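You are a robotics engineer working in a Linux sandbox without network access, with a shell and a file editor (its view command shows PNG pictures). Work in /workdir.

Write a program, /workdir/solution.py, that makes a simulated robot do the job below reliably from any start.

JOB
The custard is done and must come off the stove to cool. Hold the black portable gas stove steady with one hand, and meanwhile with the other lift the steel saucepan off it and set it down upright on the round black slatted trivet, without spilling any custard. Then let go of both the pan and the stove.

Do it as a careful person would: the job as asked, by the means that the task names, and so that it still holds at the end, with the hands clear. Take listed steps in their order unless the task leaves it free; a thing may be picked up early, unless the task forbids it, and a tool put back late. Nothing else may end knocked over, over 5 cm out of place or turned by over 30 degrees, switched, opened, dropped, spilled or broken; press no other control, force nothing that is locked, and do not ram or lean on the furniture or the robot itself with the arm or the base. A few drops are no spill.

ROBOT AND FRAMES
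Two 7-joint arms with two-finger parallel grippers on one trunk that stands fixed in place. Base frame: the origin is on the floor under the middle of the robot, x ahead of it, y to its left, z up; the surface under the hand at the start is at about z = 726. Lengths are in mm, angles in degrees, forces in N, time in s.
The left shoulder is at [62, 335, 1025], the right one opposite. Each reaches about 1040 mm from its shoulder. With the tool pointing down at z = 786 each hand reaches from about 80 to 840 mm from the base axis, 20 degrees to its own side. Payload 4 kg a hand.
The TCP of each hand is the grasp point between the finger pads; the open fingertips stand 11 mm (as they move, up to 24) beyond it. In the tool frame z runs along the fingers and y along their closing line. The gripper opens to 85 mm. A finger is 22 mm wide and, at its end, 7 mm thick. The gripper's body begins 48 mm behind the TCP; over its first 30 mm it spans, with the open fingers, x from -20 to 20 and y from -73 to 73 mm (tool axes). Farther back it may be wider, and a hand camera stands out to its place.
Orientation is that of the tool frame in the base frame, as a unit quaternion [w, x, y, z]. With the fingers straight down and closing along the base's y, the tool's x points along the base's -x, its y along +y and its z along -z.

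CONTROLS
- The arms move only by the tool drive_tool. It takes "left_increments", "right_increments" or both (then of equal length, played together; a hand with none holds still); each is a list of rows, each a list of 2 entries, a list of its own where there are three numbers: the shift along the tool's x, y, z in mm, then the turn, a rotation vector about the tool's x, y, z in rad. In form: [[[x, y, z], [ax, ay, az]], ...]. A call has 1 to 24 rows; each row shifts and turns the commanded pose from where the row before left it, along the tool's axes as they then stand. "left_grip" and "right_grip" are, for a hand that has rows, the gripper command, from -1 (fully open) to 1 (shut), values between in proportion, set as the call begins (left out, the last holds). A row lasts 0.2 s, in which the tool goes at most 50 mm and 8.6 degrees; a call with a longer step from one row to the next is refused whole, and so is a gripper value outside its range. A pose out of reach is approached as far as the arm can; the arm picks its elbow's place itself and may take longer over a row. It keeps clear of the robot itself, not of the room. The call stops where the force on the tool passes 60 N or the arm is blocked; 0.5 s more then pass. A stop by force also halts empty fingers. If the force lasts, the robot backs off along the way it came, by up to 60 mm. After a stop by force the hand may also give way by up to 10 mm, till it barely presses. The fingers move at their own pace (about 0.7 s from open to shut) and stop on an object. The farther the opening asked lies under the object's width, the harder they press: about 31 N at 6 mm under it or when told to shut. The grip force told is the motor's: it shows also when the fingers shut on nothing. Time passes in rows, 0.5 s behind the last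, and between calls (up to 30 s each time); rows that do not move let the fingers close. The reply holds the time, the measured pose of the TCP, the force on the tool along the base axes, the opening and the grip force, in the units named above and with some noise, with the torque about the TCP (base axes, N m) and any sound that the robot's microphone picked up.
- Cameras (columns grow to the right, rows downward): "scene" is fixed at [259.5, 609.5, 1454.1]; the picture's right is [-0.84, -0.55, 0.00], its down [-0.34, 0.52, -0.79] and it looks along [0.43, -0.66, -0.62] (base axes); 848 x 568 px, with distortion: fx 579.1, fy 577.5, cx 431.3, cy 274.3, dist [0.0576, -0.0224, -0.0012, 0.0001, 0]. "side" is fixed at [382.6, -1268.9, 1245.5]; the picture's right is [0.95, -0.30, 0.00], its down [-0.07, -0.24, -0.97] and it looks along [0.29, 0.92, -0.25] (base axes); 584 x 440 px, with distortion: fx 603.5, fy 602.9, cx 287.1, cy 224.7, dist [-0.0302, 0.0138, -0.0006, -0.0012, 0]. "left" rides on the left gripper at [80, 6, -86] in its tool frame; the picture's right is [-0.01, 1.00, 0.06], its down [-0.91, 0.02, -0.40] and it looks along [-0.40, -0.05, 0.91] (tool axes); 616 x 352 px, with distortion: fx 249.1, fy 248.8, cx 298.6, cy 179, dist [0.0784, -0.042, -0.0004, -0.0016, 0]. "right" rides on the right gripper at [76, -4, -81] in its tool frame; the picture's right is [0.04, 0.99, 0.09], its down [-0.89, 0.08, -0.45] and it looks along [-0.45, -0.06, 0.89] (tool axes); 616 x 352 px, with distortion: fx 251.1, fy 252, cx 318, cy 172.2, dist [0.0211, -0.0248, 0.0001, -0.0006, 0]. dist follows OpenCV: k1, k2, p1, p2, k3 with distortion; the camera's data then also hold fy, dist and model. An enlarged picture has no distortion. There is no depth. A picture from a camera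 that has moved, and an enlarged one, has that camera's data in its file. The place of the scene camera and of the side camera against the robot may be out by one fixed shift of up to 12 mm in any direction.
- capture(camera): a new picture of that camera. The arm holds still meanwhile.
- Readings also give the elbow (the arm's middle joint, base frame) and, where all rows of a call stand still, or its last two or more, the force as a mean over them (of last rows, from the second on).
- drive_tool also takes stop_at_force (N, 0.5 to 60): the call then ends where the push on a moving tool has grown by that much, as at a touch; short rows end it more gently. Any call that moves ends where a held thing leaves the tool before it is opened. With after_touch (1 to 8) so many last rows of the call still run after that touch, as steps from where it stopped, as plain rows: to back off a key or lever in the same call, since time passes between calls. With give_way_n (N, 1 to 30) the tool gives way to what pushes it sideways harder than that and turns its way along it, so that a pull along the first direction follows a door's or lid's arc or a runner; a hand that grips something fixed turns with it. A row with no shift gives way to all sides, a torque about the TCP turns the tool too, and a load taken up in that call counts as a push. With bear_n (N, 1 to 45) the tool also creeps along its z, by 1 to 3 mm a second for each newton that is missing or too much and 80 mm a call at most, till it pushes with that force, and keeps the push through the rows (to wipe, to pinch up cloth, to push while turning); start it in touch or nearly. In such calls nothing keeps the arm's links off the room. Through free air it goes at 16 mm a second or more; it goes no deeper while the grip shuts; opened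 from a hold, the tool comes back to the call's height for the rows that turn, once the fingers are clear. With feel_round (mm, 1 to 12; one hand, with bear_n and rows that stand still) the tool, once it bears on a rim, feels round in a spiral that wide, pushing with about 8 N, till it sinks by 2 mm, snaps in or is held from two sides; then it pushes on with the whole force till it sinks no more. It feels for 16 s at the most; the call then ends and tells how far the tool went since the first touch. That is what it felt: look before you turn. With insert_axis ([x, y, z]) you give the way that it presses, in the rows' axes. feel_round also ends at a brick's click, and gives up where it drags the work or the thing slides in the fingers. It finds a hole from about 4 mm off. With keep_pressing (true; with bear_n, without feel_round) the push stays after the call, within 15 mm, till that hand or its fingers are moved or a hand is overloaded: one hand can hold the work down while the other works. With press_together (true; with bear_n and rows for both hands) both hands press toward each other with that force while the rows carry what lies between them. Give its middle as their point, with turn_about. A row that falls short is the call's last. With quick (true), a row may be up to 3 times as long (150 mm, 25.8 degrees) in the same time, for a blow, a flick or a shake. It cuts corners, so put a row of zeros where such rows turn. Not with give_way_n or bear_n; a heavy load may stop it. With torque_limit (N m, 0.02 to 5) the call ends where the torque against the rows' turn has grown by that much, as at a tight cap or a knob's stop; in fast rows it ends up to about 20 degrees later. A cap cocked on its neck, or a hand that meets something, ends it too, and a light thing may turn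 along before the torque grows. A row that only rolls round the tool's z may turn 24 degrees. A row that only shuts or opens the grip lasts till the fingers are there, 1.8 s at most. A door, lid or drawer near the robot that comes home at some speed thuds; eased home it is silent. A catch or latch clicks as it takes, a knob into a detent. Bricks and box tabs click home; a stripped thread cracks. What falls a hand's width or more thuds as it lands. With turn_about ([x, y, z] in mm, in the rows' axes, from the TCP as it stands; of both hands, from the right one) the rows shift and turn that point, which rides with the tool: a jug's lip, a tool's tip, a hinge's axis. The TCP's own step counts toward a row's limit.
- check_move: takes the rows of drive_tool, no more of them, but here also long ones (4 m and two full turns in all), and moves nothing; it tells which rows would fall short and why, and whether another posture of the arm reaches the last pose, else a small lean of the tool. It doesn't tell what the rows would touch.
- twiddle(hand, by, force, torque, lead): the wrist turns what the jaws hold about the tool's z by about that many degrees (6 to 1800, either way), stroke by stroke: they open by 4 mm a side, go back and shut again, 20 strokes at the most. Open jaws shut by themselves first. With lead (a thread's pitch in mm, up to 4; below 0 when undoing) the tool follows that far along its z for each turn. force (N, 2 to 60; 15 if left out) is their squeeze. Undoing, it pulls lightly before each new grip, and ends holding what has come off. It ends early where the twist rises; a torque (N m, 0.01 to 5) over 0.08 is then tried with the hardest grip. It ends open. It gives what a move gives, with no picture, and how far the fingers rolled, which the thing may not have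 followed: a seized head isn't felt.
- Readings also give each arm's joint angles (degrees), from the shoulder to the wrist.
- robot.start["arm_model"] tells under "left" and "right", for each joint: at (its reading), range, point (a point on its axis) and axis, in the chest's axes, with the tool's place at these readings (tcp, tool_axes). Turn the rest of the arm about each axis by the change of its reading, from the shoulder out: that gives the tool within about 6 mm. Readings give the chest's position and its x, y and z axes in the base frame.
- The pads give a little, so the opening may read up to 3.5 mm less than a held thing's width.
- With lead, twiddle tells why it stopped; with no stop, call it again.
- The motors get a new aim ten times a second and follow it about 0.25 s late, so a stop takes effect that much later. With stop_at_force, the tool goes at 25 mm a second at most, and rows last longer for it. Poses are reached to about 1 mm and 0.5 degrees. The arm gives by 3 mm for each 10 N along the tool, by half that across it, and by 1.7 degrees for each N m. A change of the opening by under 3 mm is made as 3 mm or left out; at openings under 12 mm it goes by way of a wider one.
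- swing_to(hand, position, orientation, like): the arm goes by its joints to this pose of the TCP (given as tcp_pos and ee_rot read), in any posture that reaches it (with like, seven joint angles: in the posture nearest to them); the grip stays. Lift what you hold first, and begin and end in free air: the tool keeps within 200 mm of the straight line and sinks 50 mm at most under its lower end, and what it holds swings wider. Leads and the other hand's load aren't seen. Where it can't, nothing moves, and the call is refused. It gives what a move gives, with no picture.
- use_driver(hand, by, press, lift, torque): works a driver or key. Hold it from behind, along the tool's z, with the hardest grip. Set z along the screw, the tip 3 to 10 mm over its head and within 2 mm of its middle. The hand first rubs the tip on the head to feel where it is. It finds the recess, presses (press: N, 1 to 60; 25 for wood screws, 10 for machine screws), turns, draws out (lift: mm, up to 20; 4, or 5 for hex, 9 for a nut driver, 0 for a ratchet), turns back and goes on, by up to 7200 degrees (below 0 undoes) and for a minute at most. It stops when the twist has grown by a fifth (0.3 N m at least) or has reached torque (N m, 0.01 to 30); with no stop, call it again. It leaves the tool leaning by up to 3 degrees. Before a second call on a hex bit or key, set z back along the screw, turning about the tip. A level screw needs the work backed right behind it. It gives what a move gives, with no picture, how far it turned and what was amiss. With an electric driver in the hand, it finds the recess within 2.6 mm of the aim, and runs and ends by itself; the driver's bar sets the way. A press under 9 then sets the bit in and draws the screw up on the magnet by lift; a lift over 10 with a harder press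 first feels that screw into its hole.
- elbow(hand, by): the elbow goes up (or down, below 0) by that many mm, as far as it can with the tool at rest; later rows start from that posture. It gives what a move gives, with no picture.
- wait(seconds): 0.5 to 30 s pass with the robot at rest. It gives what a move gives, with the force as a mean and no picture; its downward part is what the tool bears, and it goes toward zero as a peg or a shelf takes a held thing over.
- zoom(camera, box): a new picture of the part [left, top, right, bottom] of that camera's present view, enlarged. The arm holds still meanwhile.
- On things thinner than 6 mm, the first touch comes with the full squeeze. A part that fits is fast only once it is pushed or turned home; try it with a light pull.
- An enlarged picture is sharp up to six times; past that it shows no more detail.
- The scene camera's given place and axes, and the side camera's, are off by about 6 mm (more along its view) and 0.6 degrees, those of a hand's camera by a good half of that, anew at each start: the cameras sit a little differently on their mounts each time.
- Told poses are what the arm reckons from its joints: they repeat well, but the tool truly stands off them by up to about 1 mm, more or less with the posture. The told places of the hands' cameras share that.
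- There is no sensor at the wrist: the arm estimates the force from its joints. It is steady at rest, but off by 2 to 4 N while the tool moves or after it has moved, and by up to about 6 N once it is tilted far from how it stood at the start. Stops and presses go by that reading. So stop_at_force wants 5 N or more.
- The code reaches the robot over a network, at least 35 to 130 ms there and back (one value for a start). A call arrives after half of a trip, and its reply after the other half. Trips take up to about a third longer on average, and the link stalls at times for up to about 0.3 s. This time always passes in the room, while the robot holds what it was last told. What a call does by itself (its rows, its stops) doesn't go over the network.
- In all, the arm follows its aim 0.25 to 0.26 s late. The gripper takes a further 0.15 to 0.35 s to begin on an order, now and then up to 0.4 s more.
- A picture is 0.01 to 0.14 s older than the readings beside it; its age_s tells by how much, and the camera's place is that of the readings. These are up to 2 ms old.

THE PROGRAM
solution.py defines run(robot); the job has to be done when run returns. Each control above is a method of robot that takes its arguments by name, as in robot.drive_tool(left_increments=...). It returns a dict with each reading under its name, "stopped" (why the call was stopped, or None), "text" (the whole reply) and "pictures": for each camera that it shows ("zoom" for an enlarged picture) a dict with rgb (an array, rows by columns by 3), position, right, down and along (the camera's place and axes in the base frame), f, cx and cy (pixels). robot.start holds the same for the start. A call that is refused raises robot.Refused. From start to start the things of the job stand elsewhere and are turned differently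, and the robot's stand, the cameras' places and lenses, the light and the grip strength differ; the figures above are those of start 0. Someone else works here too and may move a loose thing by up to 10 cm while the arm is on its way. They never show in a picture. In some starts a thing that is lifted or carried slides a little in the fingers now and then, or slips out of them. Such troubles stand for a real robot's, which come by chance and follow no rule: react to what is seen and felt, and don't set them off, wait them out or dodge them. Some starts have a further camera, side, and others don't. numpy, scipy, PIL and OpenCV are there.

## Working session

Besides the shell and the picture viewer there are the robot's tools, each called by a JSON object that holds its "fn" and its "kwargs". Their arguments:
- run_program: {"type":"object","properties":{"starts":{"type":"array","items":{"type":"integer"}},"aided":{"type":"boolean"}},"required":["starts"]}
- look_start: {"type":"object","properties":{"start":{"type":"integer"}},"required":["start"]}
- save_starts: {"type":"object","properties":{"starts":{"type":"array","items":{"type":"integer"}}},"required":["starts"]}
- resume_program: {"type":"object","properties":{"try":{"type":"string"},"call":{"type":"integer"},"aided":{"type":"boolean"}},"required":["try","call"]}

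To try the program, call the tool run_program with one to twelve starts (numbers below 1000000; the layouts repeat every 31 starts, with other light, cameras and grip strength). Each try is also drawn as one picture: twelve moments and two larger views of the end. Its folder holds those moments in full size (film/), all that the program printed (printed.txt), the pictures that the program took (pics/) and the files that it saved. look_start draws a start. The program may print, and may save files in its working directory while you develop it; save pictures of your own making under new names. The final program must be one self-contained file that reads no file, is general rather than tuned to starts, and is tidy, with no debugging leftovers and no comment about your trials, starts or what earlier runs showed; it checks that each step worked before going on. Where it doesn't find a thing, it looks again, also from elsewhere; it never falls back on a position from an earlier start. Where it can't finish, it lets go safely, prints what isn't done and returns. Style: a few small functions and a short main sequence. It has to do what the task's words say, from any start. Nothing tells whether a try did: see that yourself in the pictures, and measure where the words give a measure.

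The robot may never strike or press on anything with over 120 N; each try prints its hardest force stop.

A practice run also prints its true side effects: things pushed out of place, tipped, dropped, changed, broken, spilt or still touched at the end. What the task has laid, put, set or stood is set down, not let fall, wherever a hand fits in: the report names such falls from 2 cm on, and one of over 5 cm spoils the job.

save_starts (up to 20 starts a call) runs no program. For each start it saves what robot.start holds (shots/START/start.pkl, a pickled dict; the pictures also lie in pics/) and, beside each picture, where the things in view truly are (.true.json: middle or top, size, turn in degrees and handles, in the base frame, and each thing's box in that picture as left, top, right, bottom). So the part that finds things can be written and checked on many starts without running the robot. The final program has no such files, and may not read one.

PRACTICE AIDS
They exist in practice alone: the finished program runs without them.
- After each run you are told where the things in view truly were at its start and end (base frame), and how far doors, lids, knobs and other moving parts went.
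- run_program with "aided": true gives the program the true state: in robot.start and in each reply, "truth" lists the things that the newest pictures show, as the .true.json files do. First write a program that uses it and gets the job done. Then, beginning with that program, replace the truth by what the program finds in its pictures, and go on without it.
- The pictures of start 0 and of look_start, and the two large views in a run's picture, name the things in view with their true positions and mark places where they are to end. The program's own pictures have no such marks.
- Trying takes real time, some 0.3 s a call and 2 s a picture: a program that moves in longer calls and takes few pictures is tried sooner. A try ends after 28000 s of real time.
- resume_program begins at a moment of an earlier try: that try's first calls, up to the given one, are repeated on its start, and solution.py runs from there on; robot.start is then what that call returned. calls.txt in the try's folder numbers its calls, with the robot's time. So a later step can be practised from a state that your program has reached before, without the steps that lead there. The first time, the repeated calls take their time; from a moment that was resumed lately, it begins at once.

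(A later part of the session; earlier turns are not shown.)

```bash
cd /workdir && sed -n 1,420p solution.py
```

```text
"""Moves the saucepan from the gas stove to the trivet while the other hand holds the stove.

A pan pose is [x, y, z, yaw]: the middle of its rim and the direction of its handle.
Sizes of things are nominal; they are scaled by the measured size of the rim.
"""
import cv2
import numpy as np
from scipy import ndimage
from scipy.spatial.transform import Rotation

UP = np.array([0.0, 0.0, 1.0])
RISE = np.array([0.0, 0.0, 1.0, 0.0])

SHOULDER = {"left": np.array([60.0, 330.0, 1025.0]), "right": np.array([60.0, -330.0, 1025.0])}
JOINT_SIGNS = {"left": [-1, 1, 1, 1, 1, 1, 1], "right": [1, 1, -1, 1, -1, 1, -1]}
UPPER_ARM, FOREARM, HAND, FINGERTIP = 420.8, 314.4, 309.5, 22.5
HAND_BALLS = np.array([[0, 40, -10, 22], [0, -40, -10, 22], [0, 48, -62, 30], [0, -48, -62, 30], [-48, 0, -110, 34],
                       [75, 0, -110, 45], [0, 0, -120, 46], [0, 0, -180, 48], [0, 0, -245, 46]], float)
FINGER_OUTLINE = ((20, 23), (31, 23), (52, -55), (8, -55))

RIM, BEAD, PAN_HEIGHT, HANDLE_SLOPE = 83.0, 2.8, 89.0, 8.0
STOVE_HALF, STOVE_HEIGHT, STOVE_TO_RIM = np.array([174.5, 139.5, 0.0]), 87.0, 109.0
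STOVE_LEDGE = [(u, -123, 0) for u in (38, 52, 66, 80)]  # bare casing in front of the burner, the best spot first
TRIVET, TRIVET_HEIGHT = 85.0, 17.0

OPEN_ROLL, HOLD_ROLL, OPEN_JAWS, HOLD_JAWS = 45.0, 58.0, 72.0, 45.0
NEAR_GRIP, FAR_GRIP, SKEW, STANDOFF, CARRY_HEIGHT = 146.0, 172.0, 22.0, 55.0, 185.0
ELBOW_IN, EASY_LOAD = -70.0, 31.0
NEAREST_LOOK = (400.0, -50.0, 0.0)  # the left camera keeps ahead and to the left of this, clear of the robot
LEAST_GAP = -15.0  # things come out larger than they are in the map of the room


class Failed(Exception):
    """A step did not work."""


def require(condition, trouble):
    if not condition:
        raise Failed(trouble)


# ---------------------------------------------------------------- geometry

def unit(v):
    return np.asarray(v, float) / np.linalg.norm(v)


def apart(a, b):
    return np.linalg.norm(a[:2] - b[:2])


def heading(azimuth, elevation=0.0):
    a, e = np.broadcast_arrays(np.radians(azimuth), np.radians(elevation))
    return np.stack([np.cos(a) * np.cos(e), np.sin(a) * np.cos(e), np.sin(e)], -1)


def azimuth_of(v):
    return np.degrees(np.arctan2(v[1], v[0]))


def turn(axis, degrees):
    return Rotation.from_rotvec(np.asarray(axis) * np.radians(degrees)).as_matrix()


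def frame(z, x):
    """Tool axes with the fingers along z and the camera toward x."""
    y = unit(np.cross(z, x))
    return np.column_stack([np.cross(y, z), y, z])


def placed(x, y, z, yaw, points):
    """Points of a thing's own frame, in the base frame."""
    c, s = np.cos(np.radians(yaw)), np.sin(np.radians(yaw))
    u, v, w = np.transpose(points)
    return np.stack(np.broadcast_arrays(x + c * u - s * v, y + s * u + c * v, z + w), -1)


def ring(x, y, z, radius, count=48):
    angles = np.linspace(0, 2 * np.pi, count, endpoint=False)
    return np.stack(np.broadcast_arrays(x + radius * np.cos(angles), y + radius * np.sin(angles), z), -1)


def to_polar(pan):
    """Distance and azimuth from the left shoulder, height, and yaw against that azimuth."""
    way = pan[:2] - SHOULDER["left"][:2]
    return np.array([np.linalg.norm(way), azimuth_of(way), pan[2], pan[3] - azimuth_of(way)])


def from_polar(distance, azimuth, height, yaw):
    return np.array([*(SHOULDER["left"] + distance * heading(azimuth))[:2], height, yaw + azimuth])


def between(a, b, share):
    """Pan pose part way from a to b, on an arc round the left shoulder."""
    return from_polar(*((1 - share) * to_polar(a) + share * to_polar(b)))


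def handle_height(reach):
    """Height of the handle over the rim, at a distance from the pan's middle."""
    return (reach - 150) * np.tan(np.radians(HANDLE_SLOPE))


def fork_pose(pan, reach, roll=HOLD_ROLL, back=0.0):
    """Tool pose across the handle, with one finger under it and the other over it, farther out."""
    fingers = heading(pan[3] - 90, -1)
    axes = frame(fingers, turn(fingers, 90 - roll) @ heading(pan[3], HANDLE_SLOPE + 90))
    return pan[:3] + reach * heading(pan[3]) + handle_height(reach) * UP + (5 - back) * fingers, axes


def posture(hand, pose, swivel=0.0):
    """Elbow, wrist and joint angles for a tool pose; swivel 0 is elbow up, 90 elbow to the left."""
    position, axes = pose
    wrist = position - HAND * axes[:, 2]
    span = np.clip(np.linalg.norm(wrist - SHOULDER[hand]), 150, UPPER_ARM + FOREARM - 0.1)
    out = unit(wrist - SHOULDER[hand])
    along = (span ** 2 + UPPER_ARM ** 2 - FOREARM ** 2) / (2 * span)
    upper = along * out + np.sqrt(UPPER_ARM ** 2 - along ** 2) * turn(out, -swivel) @ frame(out, UP)[:, 0]
    joints, link = [], np.eye(3)
    for way, bend in ((upper, np.sign(upper[:2] @ out[:2])), (span * out - upper, 1), (axes[:, 2], None)):
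        local = link.T @ unit(way)
        sign = bend or np.sign(local[0])  # the wrist bends whichever way twists the forearm less
        joints += [azimuth_of(sign * local), sign * np.degrees(np.arccos(local[2]))]
        link = link @ turn(UP, joints[-2]) @ turn([0, 1, 0], joints[-1])
    return SHOULDER[hand] + upper, wrist, np.array([*joints, azimuth_of(-link.T @ axes[:, 0])]) * JOINT_SIGNS[hand]


# ---------------------------------------------------------------- pictures

def ramp(values, low, high):
    return np.clip((values - low) / (high - low), 0, 1)


class View:
    """A picture with maps of its brightness, of the bare red-brown table and of black things."""

    def __init__(self, picture):
        self.picture = picture
        rgb = picture["rgb"].astype(np.float32)
        red, green, blue = np.moveaxis(cv2.GaussianBlur(rgb, (0, 0), 1.0), -1, 0)
        redness = (red - green) / (red + green + 6)
        wood = redness > np.percentile(redness, [5, 99]) @ [0.45, 0.55]
        wood_red, cast = np.median(red[wood]), np.median(redness[~wood])
        reddish = ramp((redness - cast) / (np.median(redness[wood]) - cast), 0.17, 0.5)
        yellowness = (green - blue) / (abs(red - blue) + 6)
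        self.maps = {"light": np.log(cv2.GaussianBlur(rgb.mean(2), (0, 0), 0.7) + 0.3 * wood_red),
                     "table": reddish * ramp(red / wood_red, 2.2, 1.8) * ramp(yellowness, 0.55, 0.4),
                     "black": (1 - reddish) * ramp(green / wood_red, 1.5, 1.1)}
        self.maps["wide table"] = ndimage.grey_opening(self.maps["table"], 9)  # without the red bits of packets

    def pixels(self, points):
        p = self.picture
        local = (points - np.array(p["position"])) @ np.array([p["right"], p["down"], p["along"]]).T
        x, y = np.moveaxis(local[..., :2] / np.maximum(local[..., 2:], 1e-3), -1, 0)
        k1, k2, p1, p2, k3 = p.get("dist", np.zeros(5))
        r2 = np.minimum(x * x + y * y, (p["cx"] ** 2 + p["cy"] ** 2) / p["f"] ** 2)
        gain = 1 + r2 * (k1 + r2 * (k2 + r2 * k3)) + np.clip(2 * (p1 * y + p2 * x), -0.1, 0.1)
        return p["cx"] + p["f"] * (x * gain + p2 * r2), p["cy"] + p.get("fy", p["f"]) * (y * gain + p1 * r2)

    def sample(self, name, points):
        """A map's values where the points show; nan outside the picture."""
        return ndimage.map_coordinates(self.maps[name], self.pixels(points)[::-1], order=1, cval=np.nan)

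    def hide(self, points):
        """Leaves out the part of the picture that a convex thing with these corners covers."""
        outline = cv2.convexHull(np.clip(np.stack(self.pixels(points), -1), -1e4, 1e4).astype(np.int32))
        for values in self.maps.values():
            values[cv2.fillConvexPoly(np.zeros(values.shape, np.uint8), outline, 1) > 0] = np.nan


def contrast(views, name, inside, outside, cap=1.0):
    """Mean step of a map from the outside points to the inside points."""
    steps = [np.clip(view.sample(name, inside) - view.sample(name, outside), -cap, cap) for view in views]
    return np.nan_to_num(steps).mean((0, -1))


def search(score, guess, span, step):
    """The best-scoring parameters within span of the guess, on ever finer grids, and their score."""
    best, step = np.array(guess, float), np.array(step, float)
    counts = np.round(np.array(span) / step)
    for _ in range(8):
        grid = best + step * np.stack(np.meshgrid(*[np.arange(-n, n + 1) for n in counts]), -1).reshape(-1, len(best))
        scores = np.concatenate([score(*part.T[..., None]) for part in np.array_split(grid, 1 + len(grid) // 3000)])
        best, counts, step = grid[scores.argmax()], np.minimum(counts, 2), step * 0.55
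    return best, scores.max()


def spot_pan(view, guess, span):
    """Rough middle of the rim: a bright disc with the black stove under it."""
    def score(x, y, z):
        stove = np.nan_to_num(view.sample("black", ring(x, y, z - STOVE_TO_RIM, 125, 16))).mean(-1)
        return (stove + 0.2) * contrast([view], "light", ring(x, y, z, RIM - 7, 24), ring(x, y, z, RIM + 7, 24), 0.6)
    return search(score, guess, span, [8, 8, 20])[0]


def fit_rim(views, guess, span):
    """Middle and radius of the pan's rim."""
    def score(x, y, z, r):
        return np.mean([contrast(views, "light", ring(x, y, z, r - d), ring(x, y, z, r + d), 0.8) for d in (1.2, 4)], 0)
    return search(score, guess, span, [3, 3, 5, 1.5])


def on_stove(view, rim, top):
    """Slides a rim that was fitted at nominal size along the line of sight till its pan stands on the stove."""
    camera = np.array(view.picture["position"])
    return camera + (rim[:3] - camera) * (camera[2] - top) / (camera[2] - rim[2] + STOVE_TO_RIM)


def fit_handle(views, middle):
    """Direction of the handle: two bright wires that run out from the rim."""
    def wires(yaw, offsets):
        points = [(r, side * d, handle_height(r)) for r in range(95, 210, 6) for side in (-1, 1) for d in offsets]
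        return placed(*middle, yaw, points)
    best, quality = search(lambda yaw: contrast(views, "light", wires(yaw, (12.3, 12.3)), wires(yaw, (6, 18.6)), 0.4),
                           [90], [180], [0.5])
    return best[0], quality


def fit_slip(view, pose, reach, radius):
    """How far the middle of the held pan lies from where it was taken, along the pan's own axes."""
    grip, grip_axes = fork_pose(np.zeros(4), reach)

    def edges(x, y, droop, inset):
        points = ring(x, y, 0, radius - inset, 120)
        points[..., 2] = droop * (1 - points[..., 0] / reach) - 2
        points = pose[0] + (points - grip) @ grip_axes @ pose[1].T
        across = np.cross(np.roll(points, 1, -2) - points, points - view.picture["position"])
        across /= np.linalg.norm(across, axis=-1, keepdims=True)
        light = [view.sample("light", points + BEAD * d * across) for d in (-1.4, -0.6, 0.6, 1.4)]
        return np.nan_to_num(np.minimum(abs(np.diff(light, axis=0)[::2]), 0.3)).mean((0, -1))

    def score(*slip):  # a sharp bead round a smooth inside
        return edges(*slip, 4) - (edges(*slip, 22) + edges(*slip, 32)) / 2
    return search(score, [0, 0, 0], [28, 40, 14], [4, 4, 2])


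def fit_stove(view, rim):
    """Middle and turn of the stove's top, from its outline against the table."""
    square = np.array([p for s in (-1, 1) for a in np.linspace(-0.9, 0.9, 12) for p in ((a, s, 0), (s, a, 0))])

    def score(band):
        return lambda *pose: contrast([view], "table", *(placed(*pose, square * (STOVE_HALF + d)) for d in (band, -band)))
    rough, _ = search(score(12), [*(rim - STOVE_TO_RIM * UP), -90], [100, 100, 0, 80], [10, 10, 1, 5])
    return search(score(4), rough, [9, 9, 24, 3], [3, 3, 6, 1])


def fit_trivet(views, guess, span, radius):
    """Middle of the trivet's top: a black ring with bare table round it."""
    def score(x, y):
        return np.mean([np.nan_to_num(view.sample("black", ring(x, y, guess[2], radius - 4)) *
                                      view.sample("table", ring(x, y, guess[2], radius + d))).mean(-1)
                        for view in views for d in (3, 9)], 0)
    best, quality = search(score, guess[:2], [span, span], [5, 5])
    return np.array([*best, guess[2]]), quality


class Room:
    """What stands on the table. Space is free where some picture shows bare table behind it."""
    CELL = 10

    def __init__(self, views, table, stove, trivet):
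        self.corner = np.array([100.0, -400.0, table])
        cells = np.stack(np.indices((105, 135, 26)), -1)
        points = self.corner + self.CELL * cells
        shown = np.array([view.sample("wide table", points) for view in views])
        free = np.any(shown > 0.6, 0)
        bare = ndimage.binary_opening(free[..., 0], iterations=2).astype(np.uint8)
        covering = 0  # in how many pictures something hides the bare table behind a cell
        for view, share in zip(views, shown):
            eye = (view.picture["position"] - self.corner) / self.CELL
            behind = np.moveaxis(eye + (cells - eye) * eye[2] / (eye[2] - cells[..., 2:]), -1, 0)[:2]
            covering += ndimage.map_coordinates(bare, behind, order=0) * (share < 0.4)
        top = ndimage.binary_erosion(cv2.fillConvexPoly(bare, cv2.convexHull(cv2.findNonZero(bare)), 1), iterations=2)
        top &= np.any(abs((points[:, :, 0] - stove[:3]) @ turn(UP, stove[3]))[..., :2] > STOVE_HALF[:2] + 25, -1)
        top &= np.linalg.norm(points[:, :, 0] - trivet, axis=-1) > TRIVET + 15
        footprints = ndimage.binary_opening(top & ~free[..., :6].all(2), np.ones((3, 3)))
        solid = footprints[..., None] & ~free & ((np.cumsum(free, 2) <= 2) | (covering >= 3))
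        heights = ndimage.grey_opening(np.max(solid * (cells[..., 2] + 1), 2), 2)
        self.distance = self.CELL * ndimage.distance_transform_edt(np.arange(40) >= heights[..., None])

    def gap(self, centres, radii):
        """Least distance from these balls to anything."""
        cells = (centres - self.corner) / self.CELL
        return np.min(ndimage.map_coordinates(self.distance, cells.T, order=1, mode="nearest") - radii)

    def arm_gap(self, pose, swivel):
        """Least distance from the left hand and forearm to anything; -inf where the joints can't give the pose."""
        if joint_margin(pose, swivel) < 0:
            return -np.inf
        elbow, wrist, _ = posture("left", pose, swivel)
        return min(self.gap(pose[0] + HAND_BALLS[:, :3] @ pose[1].T, HAND_BALLS[:, 3]),
                   self.gap(np.linspace(wrist, elbow, 6), 52))


# ---------------------------------------------------------------- arms

class Arm:
    """One arm, with its last readings and the pose that it was last told."""

    def __init__(self, robot, hand):
        self.robot, self.hand, self.reply = robot, hand, robot.start
        self.aim, self.idle_force = self.pose(), 0.0
        self.missed = None  # where this hand's camera last looked for the pan in vain

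    def read(self, name):
        return np.array(self.reply[f"{self.hand}_{name}"], float)

    def pose(self):
        return self.read("tcp_pos"), Rotation.from_quat(np.roll(self.read("ee_rot"), -1)).as_matrix()

    def upward_force(self):
        self.reply = self.robot.wait(seconds=0.5)
        return self.read("mean force")[2]

    def rows(self, poses):
        return {f"{self.hand}_increments": [
            [(axes.T @ (p - position)).tolist(), Rotation.from_matrix(axes.T @ a).as_rotvec().tolist()]
            for (position, axes), (p, a) in zip([self.aim] + poses, poses)]}

    def can_follow(self, poses):
        return not any("fall short" in key for key in self.robot.check_move(**self.rows(poses)))

    def follow(self, poses, **options):
        """Drives through the poses, one row each; False where the move was stopped or fell short."""
        for first in range(0, len(poses), 24):
            part = poses[first:first + 24]
            self.reply = self.robot.drive_tool(**self.rows(part), **options)
            if self.reply["stopped"] or any("out of reach" in key for key in self.reply):
                self.aim = self.pose()
                return False
            self.aim = part[-1]
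        return True

    def move(self, position, axes=None, step=30.0, **options):
        start, start_axes = self.aim
        twist = Rotation.from_matrix(start_axes.T @ (start_axes if axes is None else axes)).as_rotvec()
        count = 1 + int(max(np.linalg.norm(position - start) / step, np.degrees(np.linalg.norm(twist)) / 4))
        return self.follow([(start + t * (position - start), start_axes @ Rotation.from_rotvec(t * twist).as_matrix())
                            for t in np.linspace(0, 1, count + 1)[1:]], **options)

    def shift(self, by, **options):
        return self.move(self.aim[0] + by, **options)

    def jaws(self, opening):
        self.follow([self.aim] * 3, **{f"{self.hand}_grip": 1 - 2 * opening / 85})

    def swing(self, pose, swivel=0.0, detour=True):
        """Goes to a pose by the joints; if that is refused, by way of a pose high in front of the shoulder."""
        try:
            self.reply = self.robot.swing_to(
                hand=self.hand, position=pose[0].tolist(), like=posture(self.hand, pose, swivel)[2].tolist(),
                orientation=np.roll(Rotation.from_matrix(pose[1]).as_quat(), 1).tolist())
        except self.robot.Refused:
            require(detour, f"the {self.hand} arm finds no way to its next pose")
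            self.swing((SHOULDER[self.hand] + [560, 0, 180], frame(heading(0, -35), UP)), detour=False)
            self.swing(pose, swivel, detour=False)
        self.aim = self.pose() if self.reply["stopped"] else pose
        require(not self.reply["stopped"], f"the {self.hand} arm was stopped on its way")

    def view(self, camera=None):
        return View(self.robot.capture(camera=camera or self.hand)["pictures"][camera or self.hand])

    def look_from(self, camera, azimuth=0.0, pitch=61.0):
        axes = frame(heading(azimuth, -pitch), UP)
        self.swing((camera - axes @ [80, 0, -85], axes))
        return self.view()

    def close_up(self, view, middle, radius):
        columns, rows = view.pixels(ring(*middle, radius))
        height, width = view.picture["rgb"].shape[:2]
        box = np.clip([columns.min(), rows.min(), columns.max(), rows.max()], [0, 0, 30, 30],
                      [width - 30, height - 30, width, height])
        return View(self.robot.zoom(camera=self.hand, box=box.astype(int).tolist())["pictures"]["zoom"])


class PanHand(Arm):
    """The left arm, which takes the handle between its fingers as in a fork."""
    reach = None  # how far from the pan's middle the fingers are round the handle, while they are
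    rest = None  # while the pan is in the air, the pose in which it can be set down

    def pan(self):
        yaw = azimuth_of(self.aim[1][:, 2]) + 90
        return np.r_[self.aim[0] - fork_pose(np.array([0, 0, 0, yaw]), self.reach)[0], yaw]

    def bears_pan(self):
        return self.upward_force() < self.idle_force - 6

    def carry(self, goal, step=12.0):
        """Takes the pan to a pose, easing in and out so that the custard stays calm."""
        for _ in range(20):
            start = self.pan()
            rows = 3 + int(max(np.linalg.norm((goal - start)[:3]) / step, abs(goal - start)[3] / 2.5))
            legs = 1 + (rows - 1) // 24
            shares = np.sin(np.linspace(0, np.pi / 2, 1 + rows // legs)[1:]) ** 2 / legs
            done = self.follow([fork_pose(between(start, goal, s), self.reach) for s in shares])
            require(done or "held thing" in str(self.reply["stopped"]), "the arm was stopped while it moved the pan")
            if self.rest is not None:
                self.aim = self.pose()  # the next leg makes up for what the loaded arm gives
            if done and legs == 1:
                return
        raise Failed("the pan keeps slipping")

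    def lower(self, depth):
        """Lowers the pan till something bears it, to at most depth under its rest; False if nothing does."""
        self.carry(self.rest + 28 * RISE)
        for _ in range(4):
            self.move(fork_pose(self.rest - depth * RISE, self.reach)[0], step=2, stop_at_force=7)
            if self.pan()[2] < self.rest[2] + 12 and ("force" in str(self.reply["stopped"]) or not self.bears_pan()):
                self.rest = None
                return True
        return False

    def put_down(self):
        """Sets the pan on its rest, or else on what is under it, if the hand still bears it."""
        try:
            if self.rest is not None and self.bears_pan():
                self.carry(np.r_[self.rest[:2], self.pan()[2], self.rest[3]])
                self.lower(30)
        except (Failed, self.robot.Refused):
            self.shift(-400 * UP, stop_at_force=8)
        self.rest = None
```

```bash
cd /workdir && sed -n 420,820p solution.py
```

```text
        self.rest = None

    def let_go(self):
        """Puts the pan down if need be, opens, backs off the handle and rises."""
        self.put_down()
        self.jaws(OPEN_JAWS)
        self.aim = self.pose()
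        pan, reach, self.reach = self.pan(), self.reach, None
        self.move(*fork_pose(pan, reach, OPEN_ROLL))
        self.move(*fork_pose(pan, reach, OPEN_ROLL, STANDOFF), step=8)
        self.shift(270 * UP)


# ---------------------------------------------------------------- planning

def shoulder_load(pan, reach, swivel):
    """Torque in N m that arm and pan put on the joint that lifts the left arm."""
    pose = fork_pose(pan, reach)
    elbow, wrist, _ = posture("left", pose, swivel)
    levers = np.array([elbow, wrist, pose[0], pan[:3]])[:, :2] - SHOULDER["left"][:2]
    return 9.81e-3 * np.array([1.98, 1.96, 1.08, 1.33]) @ levers @ unit(levers[0])


def joint_margin(pose, swivel):
    """Degrees that the left elbow and wrist have to spare."""
    joints = posture("left", pose, swivel)[2]
    return min(145 - joints[3], joints[3] - 22, 117 - abs(joints[5]))


def lifting_pose(pan, reach):
    """Where to turn and draw the pan on the stove so that the shoulder can lift it."""
    distance, azimuth, height, yaw = to_polar(pan)
    best_yaw = max(yaw, 125)  # any farther, and the wrist passes its straight posture and may flip over
    for new_yaw, draw in [(y, 0) for y in np.arange(yaw, best_yaw, 3)] + [(best_yaw, d) for d in (0, 10, 20, 30)]:
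        option = from_polar(distance - draw, azimuth, height + 2, new_yaw)
        if shoulder_load(option, reach, ELBOW_IN) < EASY_LOAD:
            break
    return option


def hook_pose(pan, by):
    """Tool pose with the fingertips at the height of the handle, so many degrees round from it."""
    position = pan[:3] + 175 * heading(pan[3] + by)
    return position, frame(heading(azimuth_of(position - SHOULDER["left"]), -50), UP)


def askew(pan, by):
    """The pan pose to aim the fork at, for it to cross the handle at a slant once that is turned so far."""
    yaw = pan[3] + by
    return np.r_[pan[:3] + FAR_GRIP * (heading(yaw) - heading(yaw + SKEW)), yaw + SKEW]


def fork_gap(room, start, end, reach):
    """Room for forking the handle and turning the pan."""
    poses = [fork_pose(between(start, end, s), reach) for s in np.linspace(0, 1, 10)]
    return min(room.arm_gap(pose, ELBOW_IN) for pose in poses + [fork_pose(start, reach, OPEN_ROLL, STANDOFF)])


def plan_grip(scene, pan):
    """Where to take the handle, and how far and by what means to turn it first for the hand to get at it."""
    room, turns, options = scene.room, [(0, None, np.inf)], []
    for by in range(20, 101, 10):
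        turns += [(by, hook_handle, min(room.arm_gap(hook_pose(pan, a), 0) for a in range(-18, by, 10))),
                  (by, nudge_handle, fork_gap(room, askew(pan, 0), askew(pan, by), FAR_GRIP) - 10)]
    for by, means, turning_gap in turns:
        for reach in np.array([NEAR_GRIP, FAR_GRIP]) * scene.size:
            start = pan + [0, 0, 0, by]
            end = lifting_pose(start, reach)
            gap = min(turning_gap, fork_gap(room, start, end, reach))
            strain = max(0, shoulder_load(end, reach, ELBOW_IN) - EASY_LOAD - 1)
            if gap > LEAST_GAP:
                options.append((6 * strain - min(gap, 35) + 20 * (by > 0) + 0.15 * by, reach, by, means))
    require(options, "there is no free way to the pan's handle")
    return min(options, key=lambda option: option[0])[1:]


def lookout(goal):
    """Pan pose short of the goal from which the hand's camera sees the trivet."""
    return goal + np.r_[140 * UP - 110 * heading(goal[3] - 90), 0]


def resting_poses(scene, reach):
    """Poses of the pan on the trivet that the arm can serve, the best first."""
    options = []
    distance, azimuth, _, _ = to_polar(np.r_[scene.trivet, 0])
    for yaw in range(6, 230, 8):
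        goal = from_polar(distance, azimuth, scene.table + (TRIVET_HEIGHT + PAN_HEIGHT) * scene.size, yaw)
        poses = [fork_pose(goal, reach), fork_pose(goal, reach, OPEN_ROLL, STANDOFF), fork_pose(lookout(goal), reach)]
        margin = min(joint_margin(pose, 0) for pose in poses)
        gap = min(scene.room.gap(ring(*(lookout(goal)[:3] - 60 * UP), 55), 35),
                  *(scene.room.arm_gap(pose, 0) for pose in poses))
        strain = max(0, shoulder_load(goal, reach, 0) - EASY_LOAD + 1)
        if gap > LEAST_GAP and strain < 4:
            options.append((15 * strain - 2 * min(gap, 50) - 2 * min(margin, 12) + 0.1 * abs(yaw - 80), yaw, goal))
    return [goal for _, _, goal in sorted(options)]


def plan_way(left, scene):
    """A resting pose on the trivet and the high way there."""
    here = left.pan()
    for goal in resting_poses(scene, left.reach):
        distance, azimuth, _, yaw = to_polar(lookout(goal))
        wide = [from_polar(665, azimuth, here[2], yaw)] if yaw > 120 and distance < 665 else []
        way = wide + [from_polar(distance, azimuth, here[2], yaw), lookout(goal)]
        pans = [between(a, b, s) for a, b in zip([here] + way, way + [goal]) for s in np.linspace(0.2, 1, 5)]
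        if left.can_follow([fork_pose(pan, left.reach) for pan in pans] + [fork_pose(goal, left.reach, back=STANDOFF)]):
            return goal, way
    raise Failed("there is no free way to the trivet")


# ---------------------------------------------------------------- steps

class Scene:
    """What has been found out so far."""

    def __init__(self, rim, stove, views):
        self.rim, self.stove, self.views = rim, stove, views
        self.top, self.size = rim[2] - STOVE_TO_RIM, 1.0
        self.trivet = self.room = None
        self.errors = {}  # by how much each camera misplaces things

    @property
    def table(self):
        return self.top - STOVE_HEIGHT * self.size


def find_stove(right):
    for camera in ([610, -240, 1300], [560, -120, 1340], [700, -380, 1320]):
        overview = right.look_from(camera, pitch=52)
        middle = spot_pan(overview, [780, -150, 915], [250, 350, 40])
        above = right.look_from(middle + [-70, -70, 335])
        rim, rim_quality = fit_rim([right.close_up(above, middle, 130)], [*middle, RIM], [24, 24, 45, 0])
        stove, stove_quality = fit_stove(above, rim[:3])
        if rim_quality > 0.35 and stove_quality > 0.35:
            return Scene(rim[:3], stove, [overview, above])
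    raise Failed("the stove with the pan was not found")


def pan_still_there(arm, scene, height_doubt=0):
    """A last, slanting look at the pan. It is not heeded again once a fresh look from above has belied it."""
    if arm.missed is not None and apart(arm.missed, scene.rim) < 8:
        return True
    view = arm.view()
    rim, quality = fit_rim([view], [*scene.rim, RIM * scene.size], [110, 110, height_doubt, 0])
    off_sight = np.linalg.norm(np.cross(unit(rim[:3] - view.picture["position"]), rim[:3] - scene.rim))
    arm.missed = scene.rim if quality > 0.12 and off_sight > 14 + height_doubt else None
    return arm.missed is None


def touch_stove(right, scene):
    """Sets the shut right hand on the stove's casing; False, with the hand withdrawn, where it did not meet it."""
    spots = placed(*scene.stove[:2], scene.top, scene.stove[3], STOVE_LEDGE)
    ledge = max(spots, key=lambda spot: min(apart(spot, scene.rim), RIM + 50))
    above = ledge + [-90, 0, 260]
    right.jaws(0)
    right.swing((above, frame(heading(azimuth_of(ledge - SHOULDER["right"]) + 60, -70), -UP)), swivel=-25)
    if right.move(ledge + [-30, 0, 180]) and pan_still_there(right, scene, height_doubt=15):
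        if right.move(ledge + 62 * UP, stop_at_force=12):
            right.idle_force = right.upward_force()
            if not right.move(ledge - 12 * UP, step=3.2, stop_at_force=7):
                return True
    right.move(above)
    right.jaws(85)
    return False


def hold_stove(right):
    """Presses the right hand on the stove; the height of the touch gives the scene its scale."""
    for _ in range(3):
        scene = find_stove(right)
        if touch_stove(right, scene):
            keep_stove_held(right, press=True)
            scene.top = right.pose()[0][2] - FINGERTIP
            scene.rim = on_stove(scene.views[-1], scene.rim, scene.top)
            scene.size = (scene.rim[2] - scene.top) / STOVE_TO_RIM
            return scene
    raise Failed("the right hand did not meet the top of the stove")


def keep_stove_held(right, press=False):
    if press or right.upward_force() < right.idle_force + 5:
        right.follow([right.aim] * 6, bear_n=13, keep_pressing=True)
        require(right.upward_force() > right.idle_force + 5, "the right hand does not bear on the stove")


def watch_trivet(left, scene, span):
    """Where each fixed camera that has a clear view of the trivet sees it."""
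    fits = {camera: fit_trivet([left.view(camera)], scene.trivet, span, TRIVET * scene.size)
            for camera in ("scene", "side") if camera in left.robot.start["pictures"]}
    return {camera: middle - scene.errors.get(camera, 0) for camera, (middle, quality) in fits.items() if quality > 0.38}


def find_trivet(left, scene):
    """Looks over the left of the table for the trivet and for what stands in the way."""
    radius, views = TRIVET * scene.size, []
    middle = np.array([560, 280, scene.table + TRIVET_HEIGHT * scene.size])
    for cameras in ([[400, 480, 1300], [400, 130, 1300], [780, 450, 1300]], [[580, 100, 1250], [580, 620, 1250]]):
        views += [left.look_from(camera) for camera in cameras]
        rough, _ = fit_trivet(views, middle, 380, radius)
        views.append(left.look_from(np.maximum(rough + [-60, 60, 500], NEAREST_LOOK)))
        scene.trivet, quality = fit_trivet([left.close_up(views[-1], rough, 170)], rough, 25, radius)
        if quality > 0.4:
            scene.views += views
            scene.errors = {camera: seen - scene.trivet for camera, seen in watch_trivet(left, scene, 30).items()}
            return
    raise Failed("the trivet was not found")


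def find_pan(left, scene):
    """Pose of the pan on the stove, seen from above its handle."""
    for offset in ([-70, 170, 335], [-130, 240, 360]):
        view = left.look_from(scene.rim + offset, azimuth=-15, pitch=57)
        middle = spot_pan(view, scene.rim, [140, 140, 0])
        close = [left.close_up(view, middle + [0, 40, 0], 200)]
        rim, rim_quality = fit_rim(close, [*middle, RIM], [24, 24, 35, 0])
        yaw, handle_quality = fit_handle(close, rim[:3])
        if rim_quality > 0.35 and handle_quality > 0.13:
            rim = on_stove(view, rim, scene.top)
            unmoved = apart(rim, scene.rim) < 12  # then the truth lies between what the two hands saw
            scene.rim = rim - scene.errors.setdefault("left", unmoved * (rim - scene.rim) / 2)
            scene.room = Room(scene.views + [view], scene.table, scene.stove, scene.trivet)
            return np.r_[scene.rim, yaw]
    raise Failed("the pan was not found on the stove")


def hook_handle(left, scene, pan, by):
    """Draws the handle round toward the robot with the shut fingers, from above."""
    position, axes = hook_pose(pan, -18)
    left.jaws(0)
    left.swing((position + 60 * UP - 130 * axes[:, 2], axes))
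    if left.move(position + 50 * UP - 15 * axes[:, 2]) and pan_still_there(left, scene):
        if left.move(position, stop_at_force=9):
            left.follow([hook_pose(pan, a) for a in range(-16, by - 8, 2)], stop_at_force=20)
            left.shift(15 * heading(pan[3] + by - 90))
    left.shift(50 * UP)
    left.shift(-130 * left.aim[1][:, 2])


def nudge_handle(left, scene, pan, by):
    """Turns a handle that points far away with a slanting grip."""
    if grip_pan(left, scene, askew(pan, 0), FAR_GRIP):
        for part in range(10, by + 1, 10):
            left.carry(askew(pan, part), step=5)
        left.let_go()


def grip_pan(left, scene, pan, reach, swivel=ELBOW_IN):
    """Forks the handle; False, with the hand withdrawn, where that did not work."""
    position, axes = fork_pose(pan, reach, OPEN_ROLL, STANDOFF)
    left.jaws(OPEN_JAWS)
    left.swing((position + 200 * UP, axes), swivel)
    if not (left.move(position + 60 * UP, stop_at_force=14) and pan_still_there(left, scene)
            and left.move(position, stop_at_force=14)):
        left.move(position + 200 * UP, axes)
        return False
    left.reach, left.idle_force = reach, left.upward_force()
    if left.move(*fork_pose(pan, reach, OPEN_ROLL), stop_at_force=12) and left.move(*fork_pose(pan, reach)):
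        left.jaws(HOLD_JAWS)
        return True
    left.let_go()
    return False


def see_slip(left, scene):
    """How far the pan has slid in the fingers, leaving out what the camera can't tell from no slip."""
    slip, quality = fit_slip(left.view(), left.pose(), left.reach, RIM * scene.size)
    return (slip - np.clip(slip, -6, 6)) * [1, 1, 0] * (quality > 0.05)


def lift_pan(left, right, scene):
    """Lifts the pan a little and tries the grip; sets it back and takes it anew if it sits badly."""
    for allowed_slip in (16, 20, 24, 30, 40):
        pan = find_pan(left, scene)
        reach, first_turn, turn_handle = plan_grip(scene, pan)
        require(resting_poses(scene, reach), "there is no room for the hand at the trivet")
        if first_turn:
            turn_handle(left, scene, pan, first_turn)
        elif grip_pan(left, scene, pan, reach):
            keep_stove_held(right)
            left.carry(lifting_pose(pan, reach), step=5)
            left.rest = left.pan()
            left.carry(left.rest + 28 * RISE, step=3)
            if left.bears_pan() and np.linalg.norm(see_slip(left, scene)) < allowed_slip:
                left.carry(left.rest + CARRY_HEIGHT * RISE)
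                if left.bears_pan():
                    return
            left.let_go()
    raise Failed("the pan could not be lifted")


def glimpse_trivet(left, scene):
    """Where the camera of the loaded hand sees the trivet past pan and fingers, if it does."""
    view, (position, axes) = left.view(), left.pose()
    for side in (-1, 1):
        view.hide(position + np.array([[x, side * y, z] for x in (-13, 13) for y, z in FINGER_OUTLINE]) @ axes.T)
    middle, quality = fit_trivet([view], scene.trivet, 25, TRIVET * scene.size)
    return {"left": middle} if quality > 0.2 else {}


def trivet_moved(scene, sightings):
    """Takes over the trivet's new place, where no camera sees it at the old one."""
    places = list(sightings.values())
    if not places or min(apart(place, scene.trivet) for place in places + [np.mean(places, 0)]) < 14:
        return False
    scene.trivet = np.mean(places, 0)
    return True


def set_pan_down(left, right, scene):
    _, azimuth, height, _ = to_polar(left.pan())
    left.carry(from_polar(665, azimuth + 5, height, 90))  # near enough to bear the pan with the elbow up
    left.robot.elbow(hand="left", by=400)
    trivet_moved(scene, watch_trivet(left, scene, 130))
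    for _ in range(4):
        left.rest, way = plan_way(left, scene)
        for pan in way:
            left.carry(pan)
        require(left.bears_pan(), "the pan has slipped out of the hand")
        if not trivet_moved(scene, glimpse_trivet(left, scene) or watch_trivet(left, scene, 130)):
            left.rest[:3] = placed(*left.rest, -see_slip(left, scene))
            keep_stove_held(right)
            left.carry(left.rest + 140 * RISE)
            if left.lower(16):
                return
        left.carry(np.r_[left.pan()[:2], height, left.pan()[3]])
    raise Failed("the pan did not come to rest on the trivet")


def check_pan(left, scene):
    """Pose of the pan that was set down, seen from above; notes where the trivet is, if its edge shows."""
    middle = scene.trivet + PAN_HEIGHT * scene.size * UP
    for offset in ([-40, 0, 420], [-80, 90, 460]):
        view = left.look_from(np.maximum(middle + offset, NEAREST_LOOK))
        close = [left.close_up(view, middle, 220)]
        rim, quality = fit_rim(close, [*middle, RIM * scene.size], [80, 80, 0, 3])
        if quality > 0.25:
            scene.rim = rim[:3]
            view.hide(np.r_[ring(*scene.rim, rim[3] + 4), ring(*scene.rim[:2], scene.trivet[2], rim[3] - 6)])
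            trivet, quality = fit_trivet([view], scene.trivet, 100, TRIVET * scene.size)
            if quality > 0.2:
                scene.trivet = trivet
            return np.r_[scene.rim, fit_handle(close, scene.rim)[0]]
    raise Failed("the pan is not seen on the trivet")


def centre_pan(left, scene):
    """Lets go of the pan and looks at it; takes it again and shifts it if it stands off the trivet's middle."""
    reach = left.reach
    left.let_go()
    for allowed in (18, 22, 26):
        pan = check_pan(left, scene)
        if apart(pan, scene.trivet) < allowed:
            return
        if grip_pan(left, scene, pan, reach, swivel=0):
            left.rest = np.r_[scene.trivet[:2], pan[2:]]
            left.carry(pan + 28 * RISE, step=3)
            require(left.lower(16), "the pan did not come to rest on the trivet")
            left.let_go()
    raise Failed("the pan was not seen in the middle of the trivet")


def clear_hands(left, right):
    if left.reach is not None:
        left.let_go()
    right.aim = right.pose()
    right.shift(60 * UP)
    right.shift(np.array([-100, 0, 80]))


def run(robot):
    left, right = PanHand(robot, "left"), Arm(robot, "right")
    try:
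        scene = hold_stove(right)
        find_trivet(left, scene)
        lift_pan(left, right, scene)
        set_pan_down(left, right, scene)
        centre_pan(left, scene)
        print("The pan stands on the trivet.")
    except (Failed, robot.Refused) as trouble:
        print(f"Not done: the pan is not known to stand on the trivet, as {trouble}.")
    clear_hands(left, right)
```

```bash
cd /workdir && python3 -c "
import numpy as np
D={20:((665,277,43),(603,223)),21:((617,503,80),(602,428)),22:((662,355,78),(643,281)),23:((450,459,71),(434,385)),24:((371,127,129),(412,65)),25:((453,411,67),(416,347)),26:((570,521,84),(568,438)),27:((552,340,55),(505,280)),28:((499,273,44),(443,220)),29:((493,312,145),(552,263)),30:((593,332,150),(648,289))}
for k,(p,t) in D.items():
    a=np.radians(p[2]); c=np.array(p[:2])-76*np.array([np.cos(a),np.sin(a)])
    print(k, np.round(c-np.array(t),1), round(float(np.linalg.norm(c-np.array(t))),1))
"; ls runs/026_start26 runs/026_start26/film
```

```text
20 [6.4 2.2] 6.8
21 [1.8 0.2] 1.8
22 [ 3.2 -0.3] 3.2
23 [-8.7  2.1] 9.0
24 [6.8 2.9] 7.4
25 [ 7.3 -6. ] 9.4
26 [-5.9  7.4] 9.5
27 [ 3.4 -2.3] 4.1
28 [1.3 0.2] 1.3
29 [3.3 5.4] 6.3
30 [10.8  5. ] 11.9
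runs/026_start26:
calls.txt
film
film.png
pics
printed.txt
solution.py

runs/026_start26/film:
00_0s.png
01_20s.png
02_41s.png
03_56s.png
04_73s.png
05_86s.png
06_105s.png
07_117s.png
08_141s.png
09_151s.png
10_183s.png
11_199s.png
```

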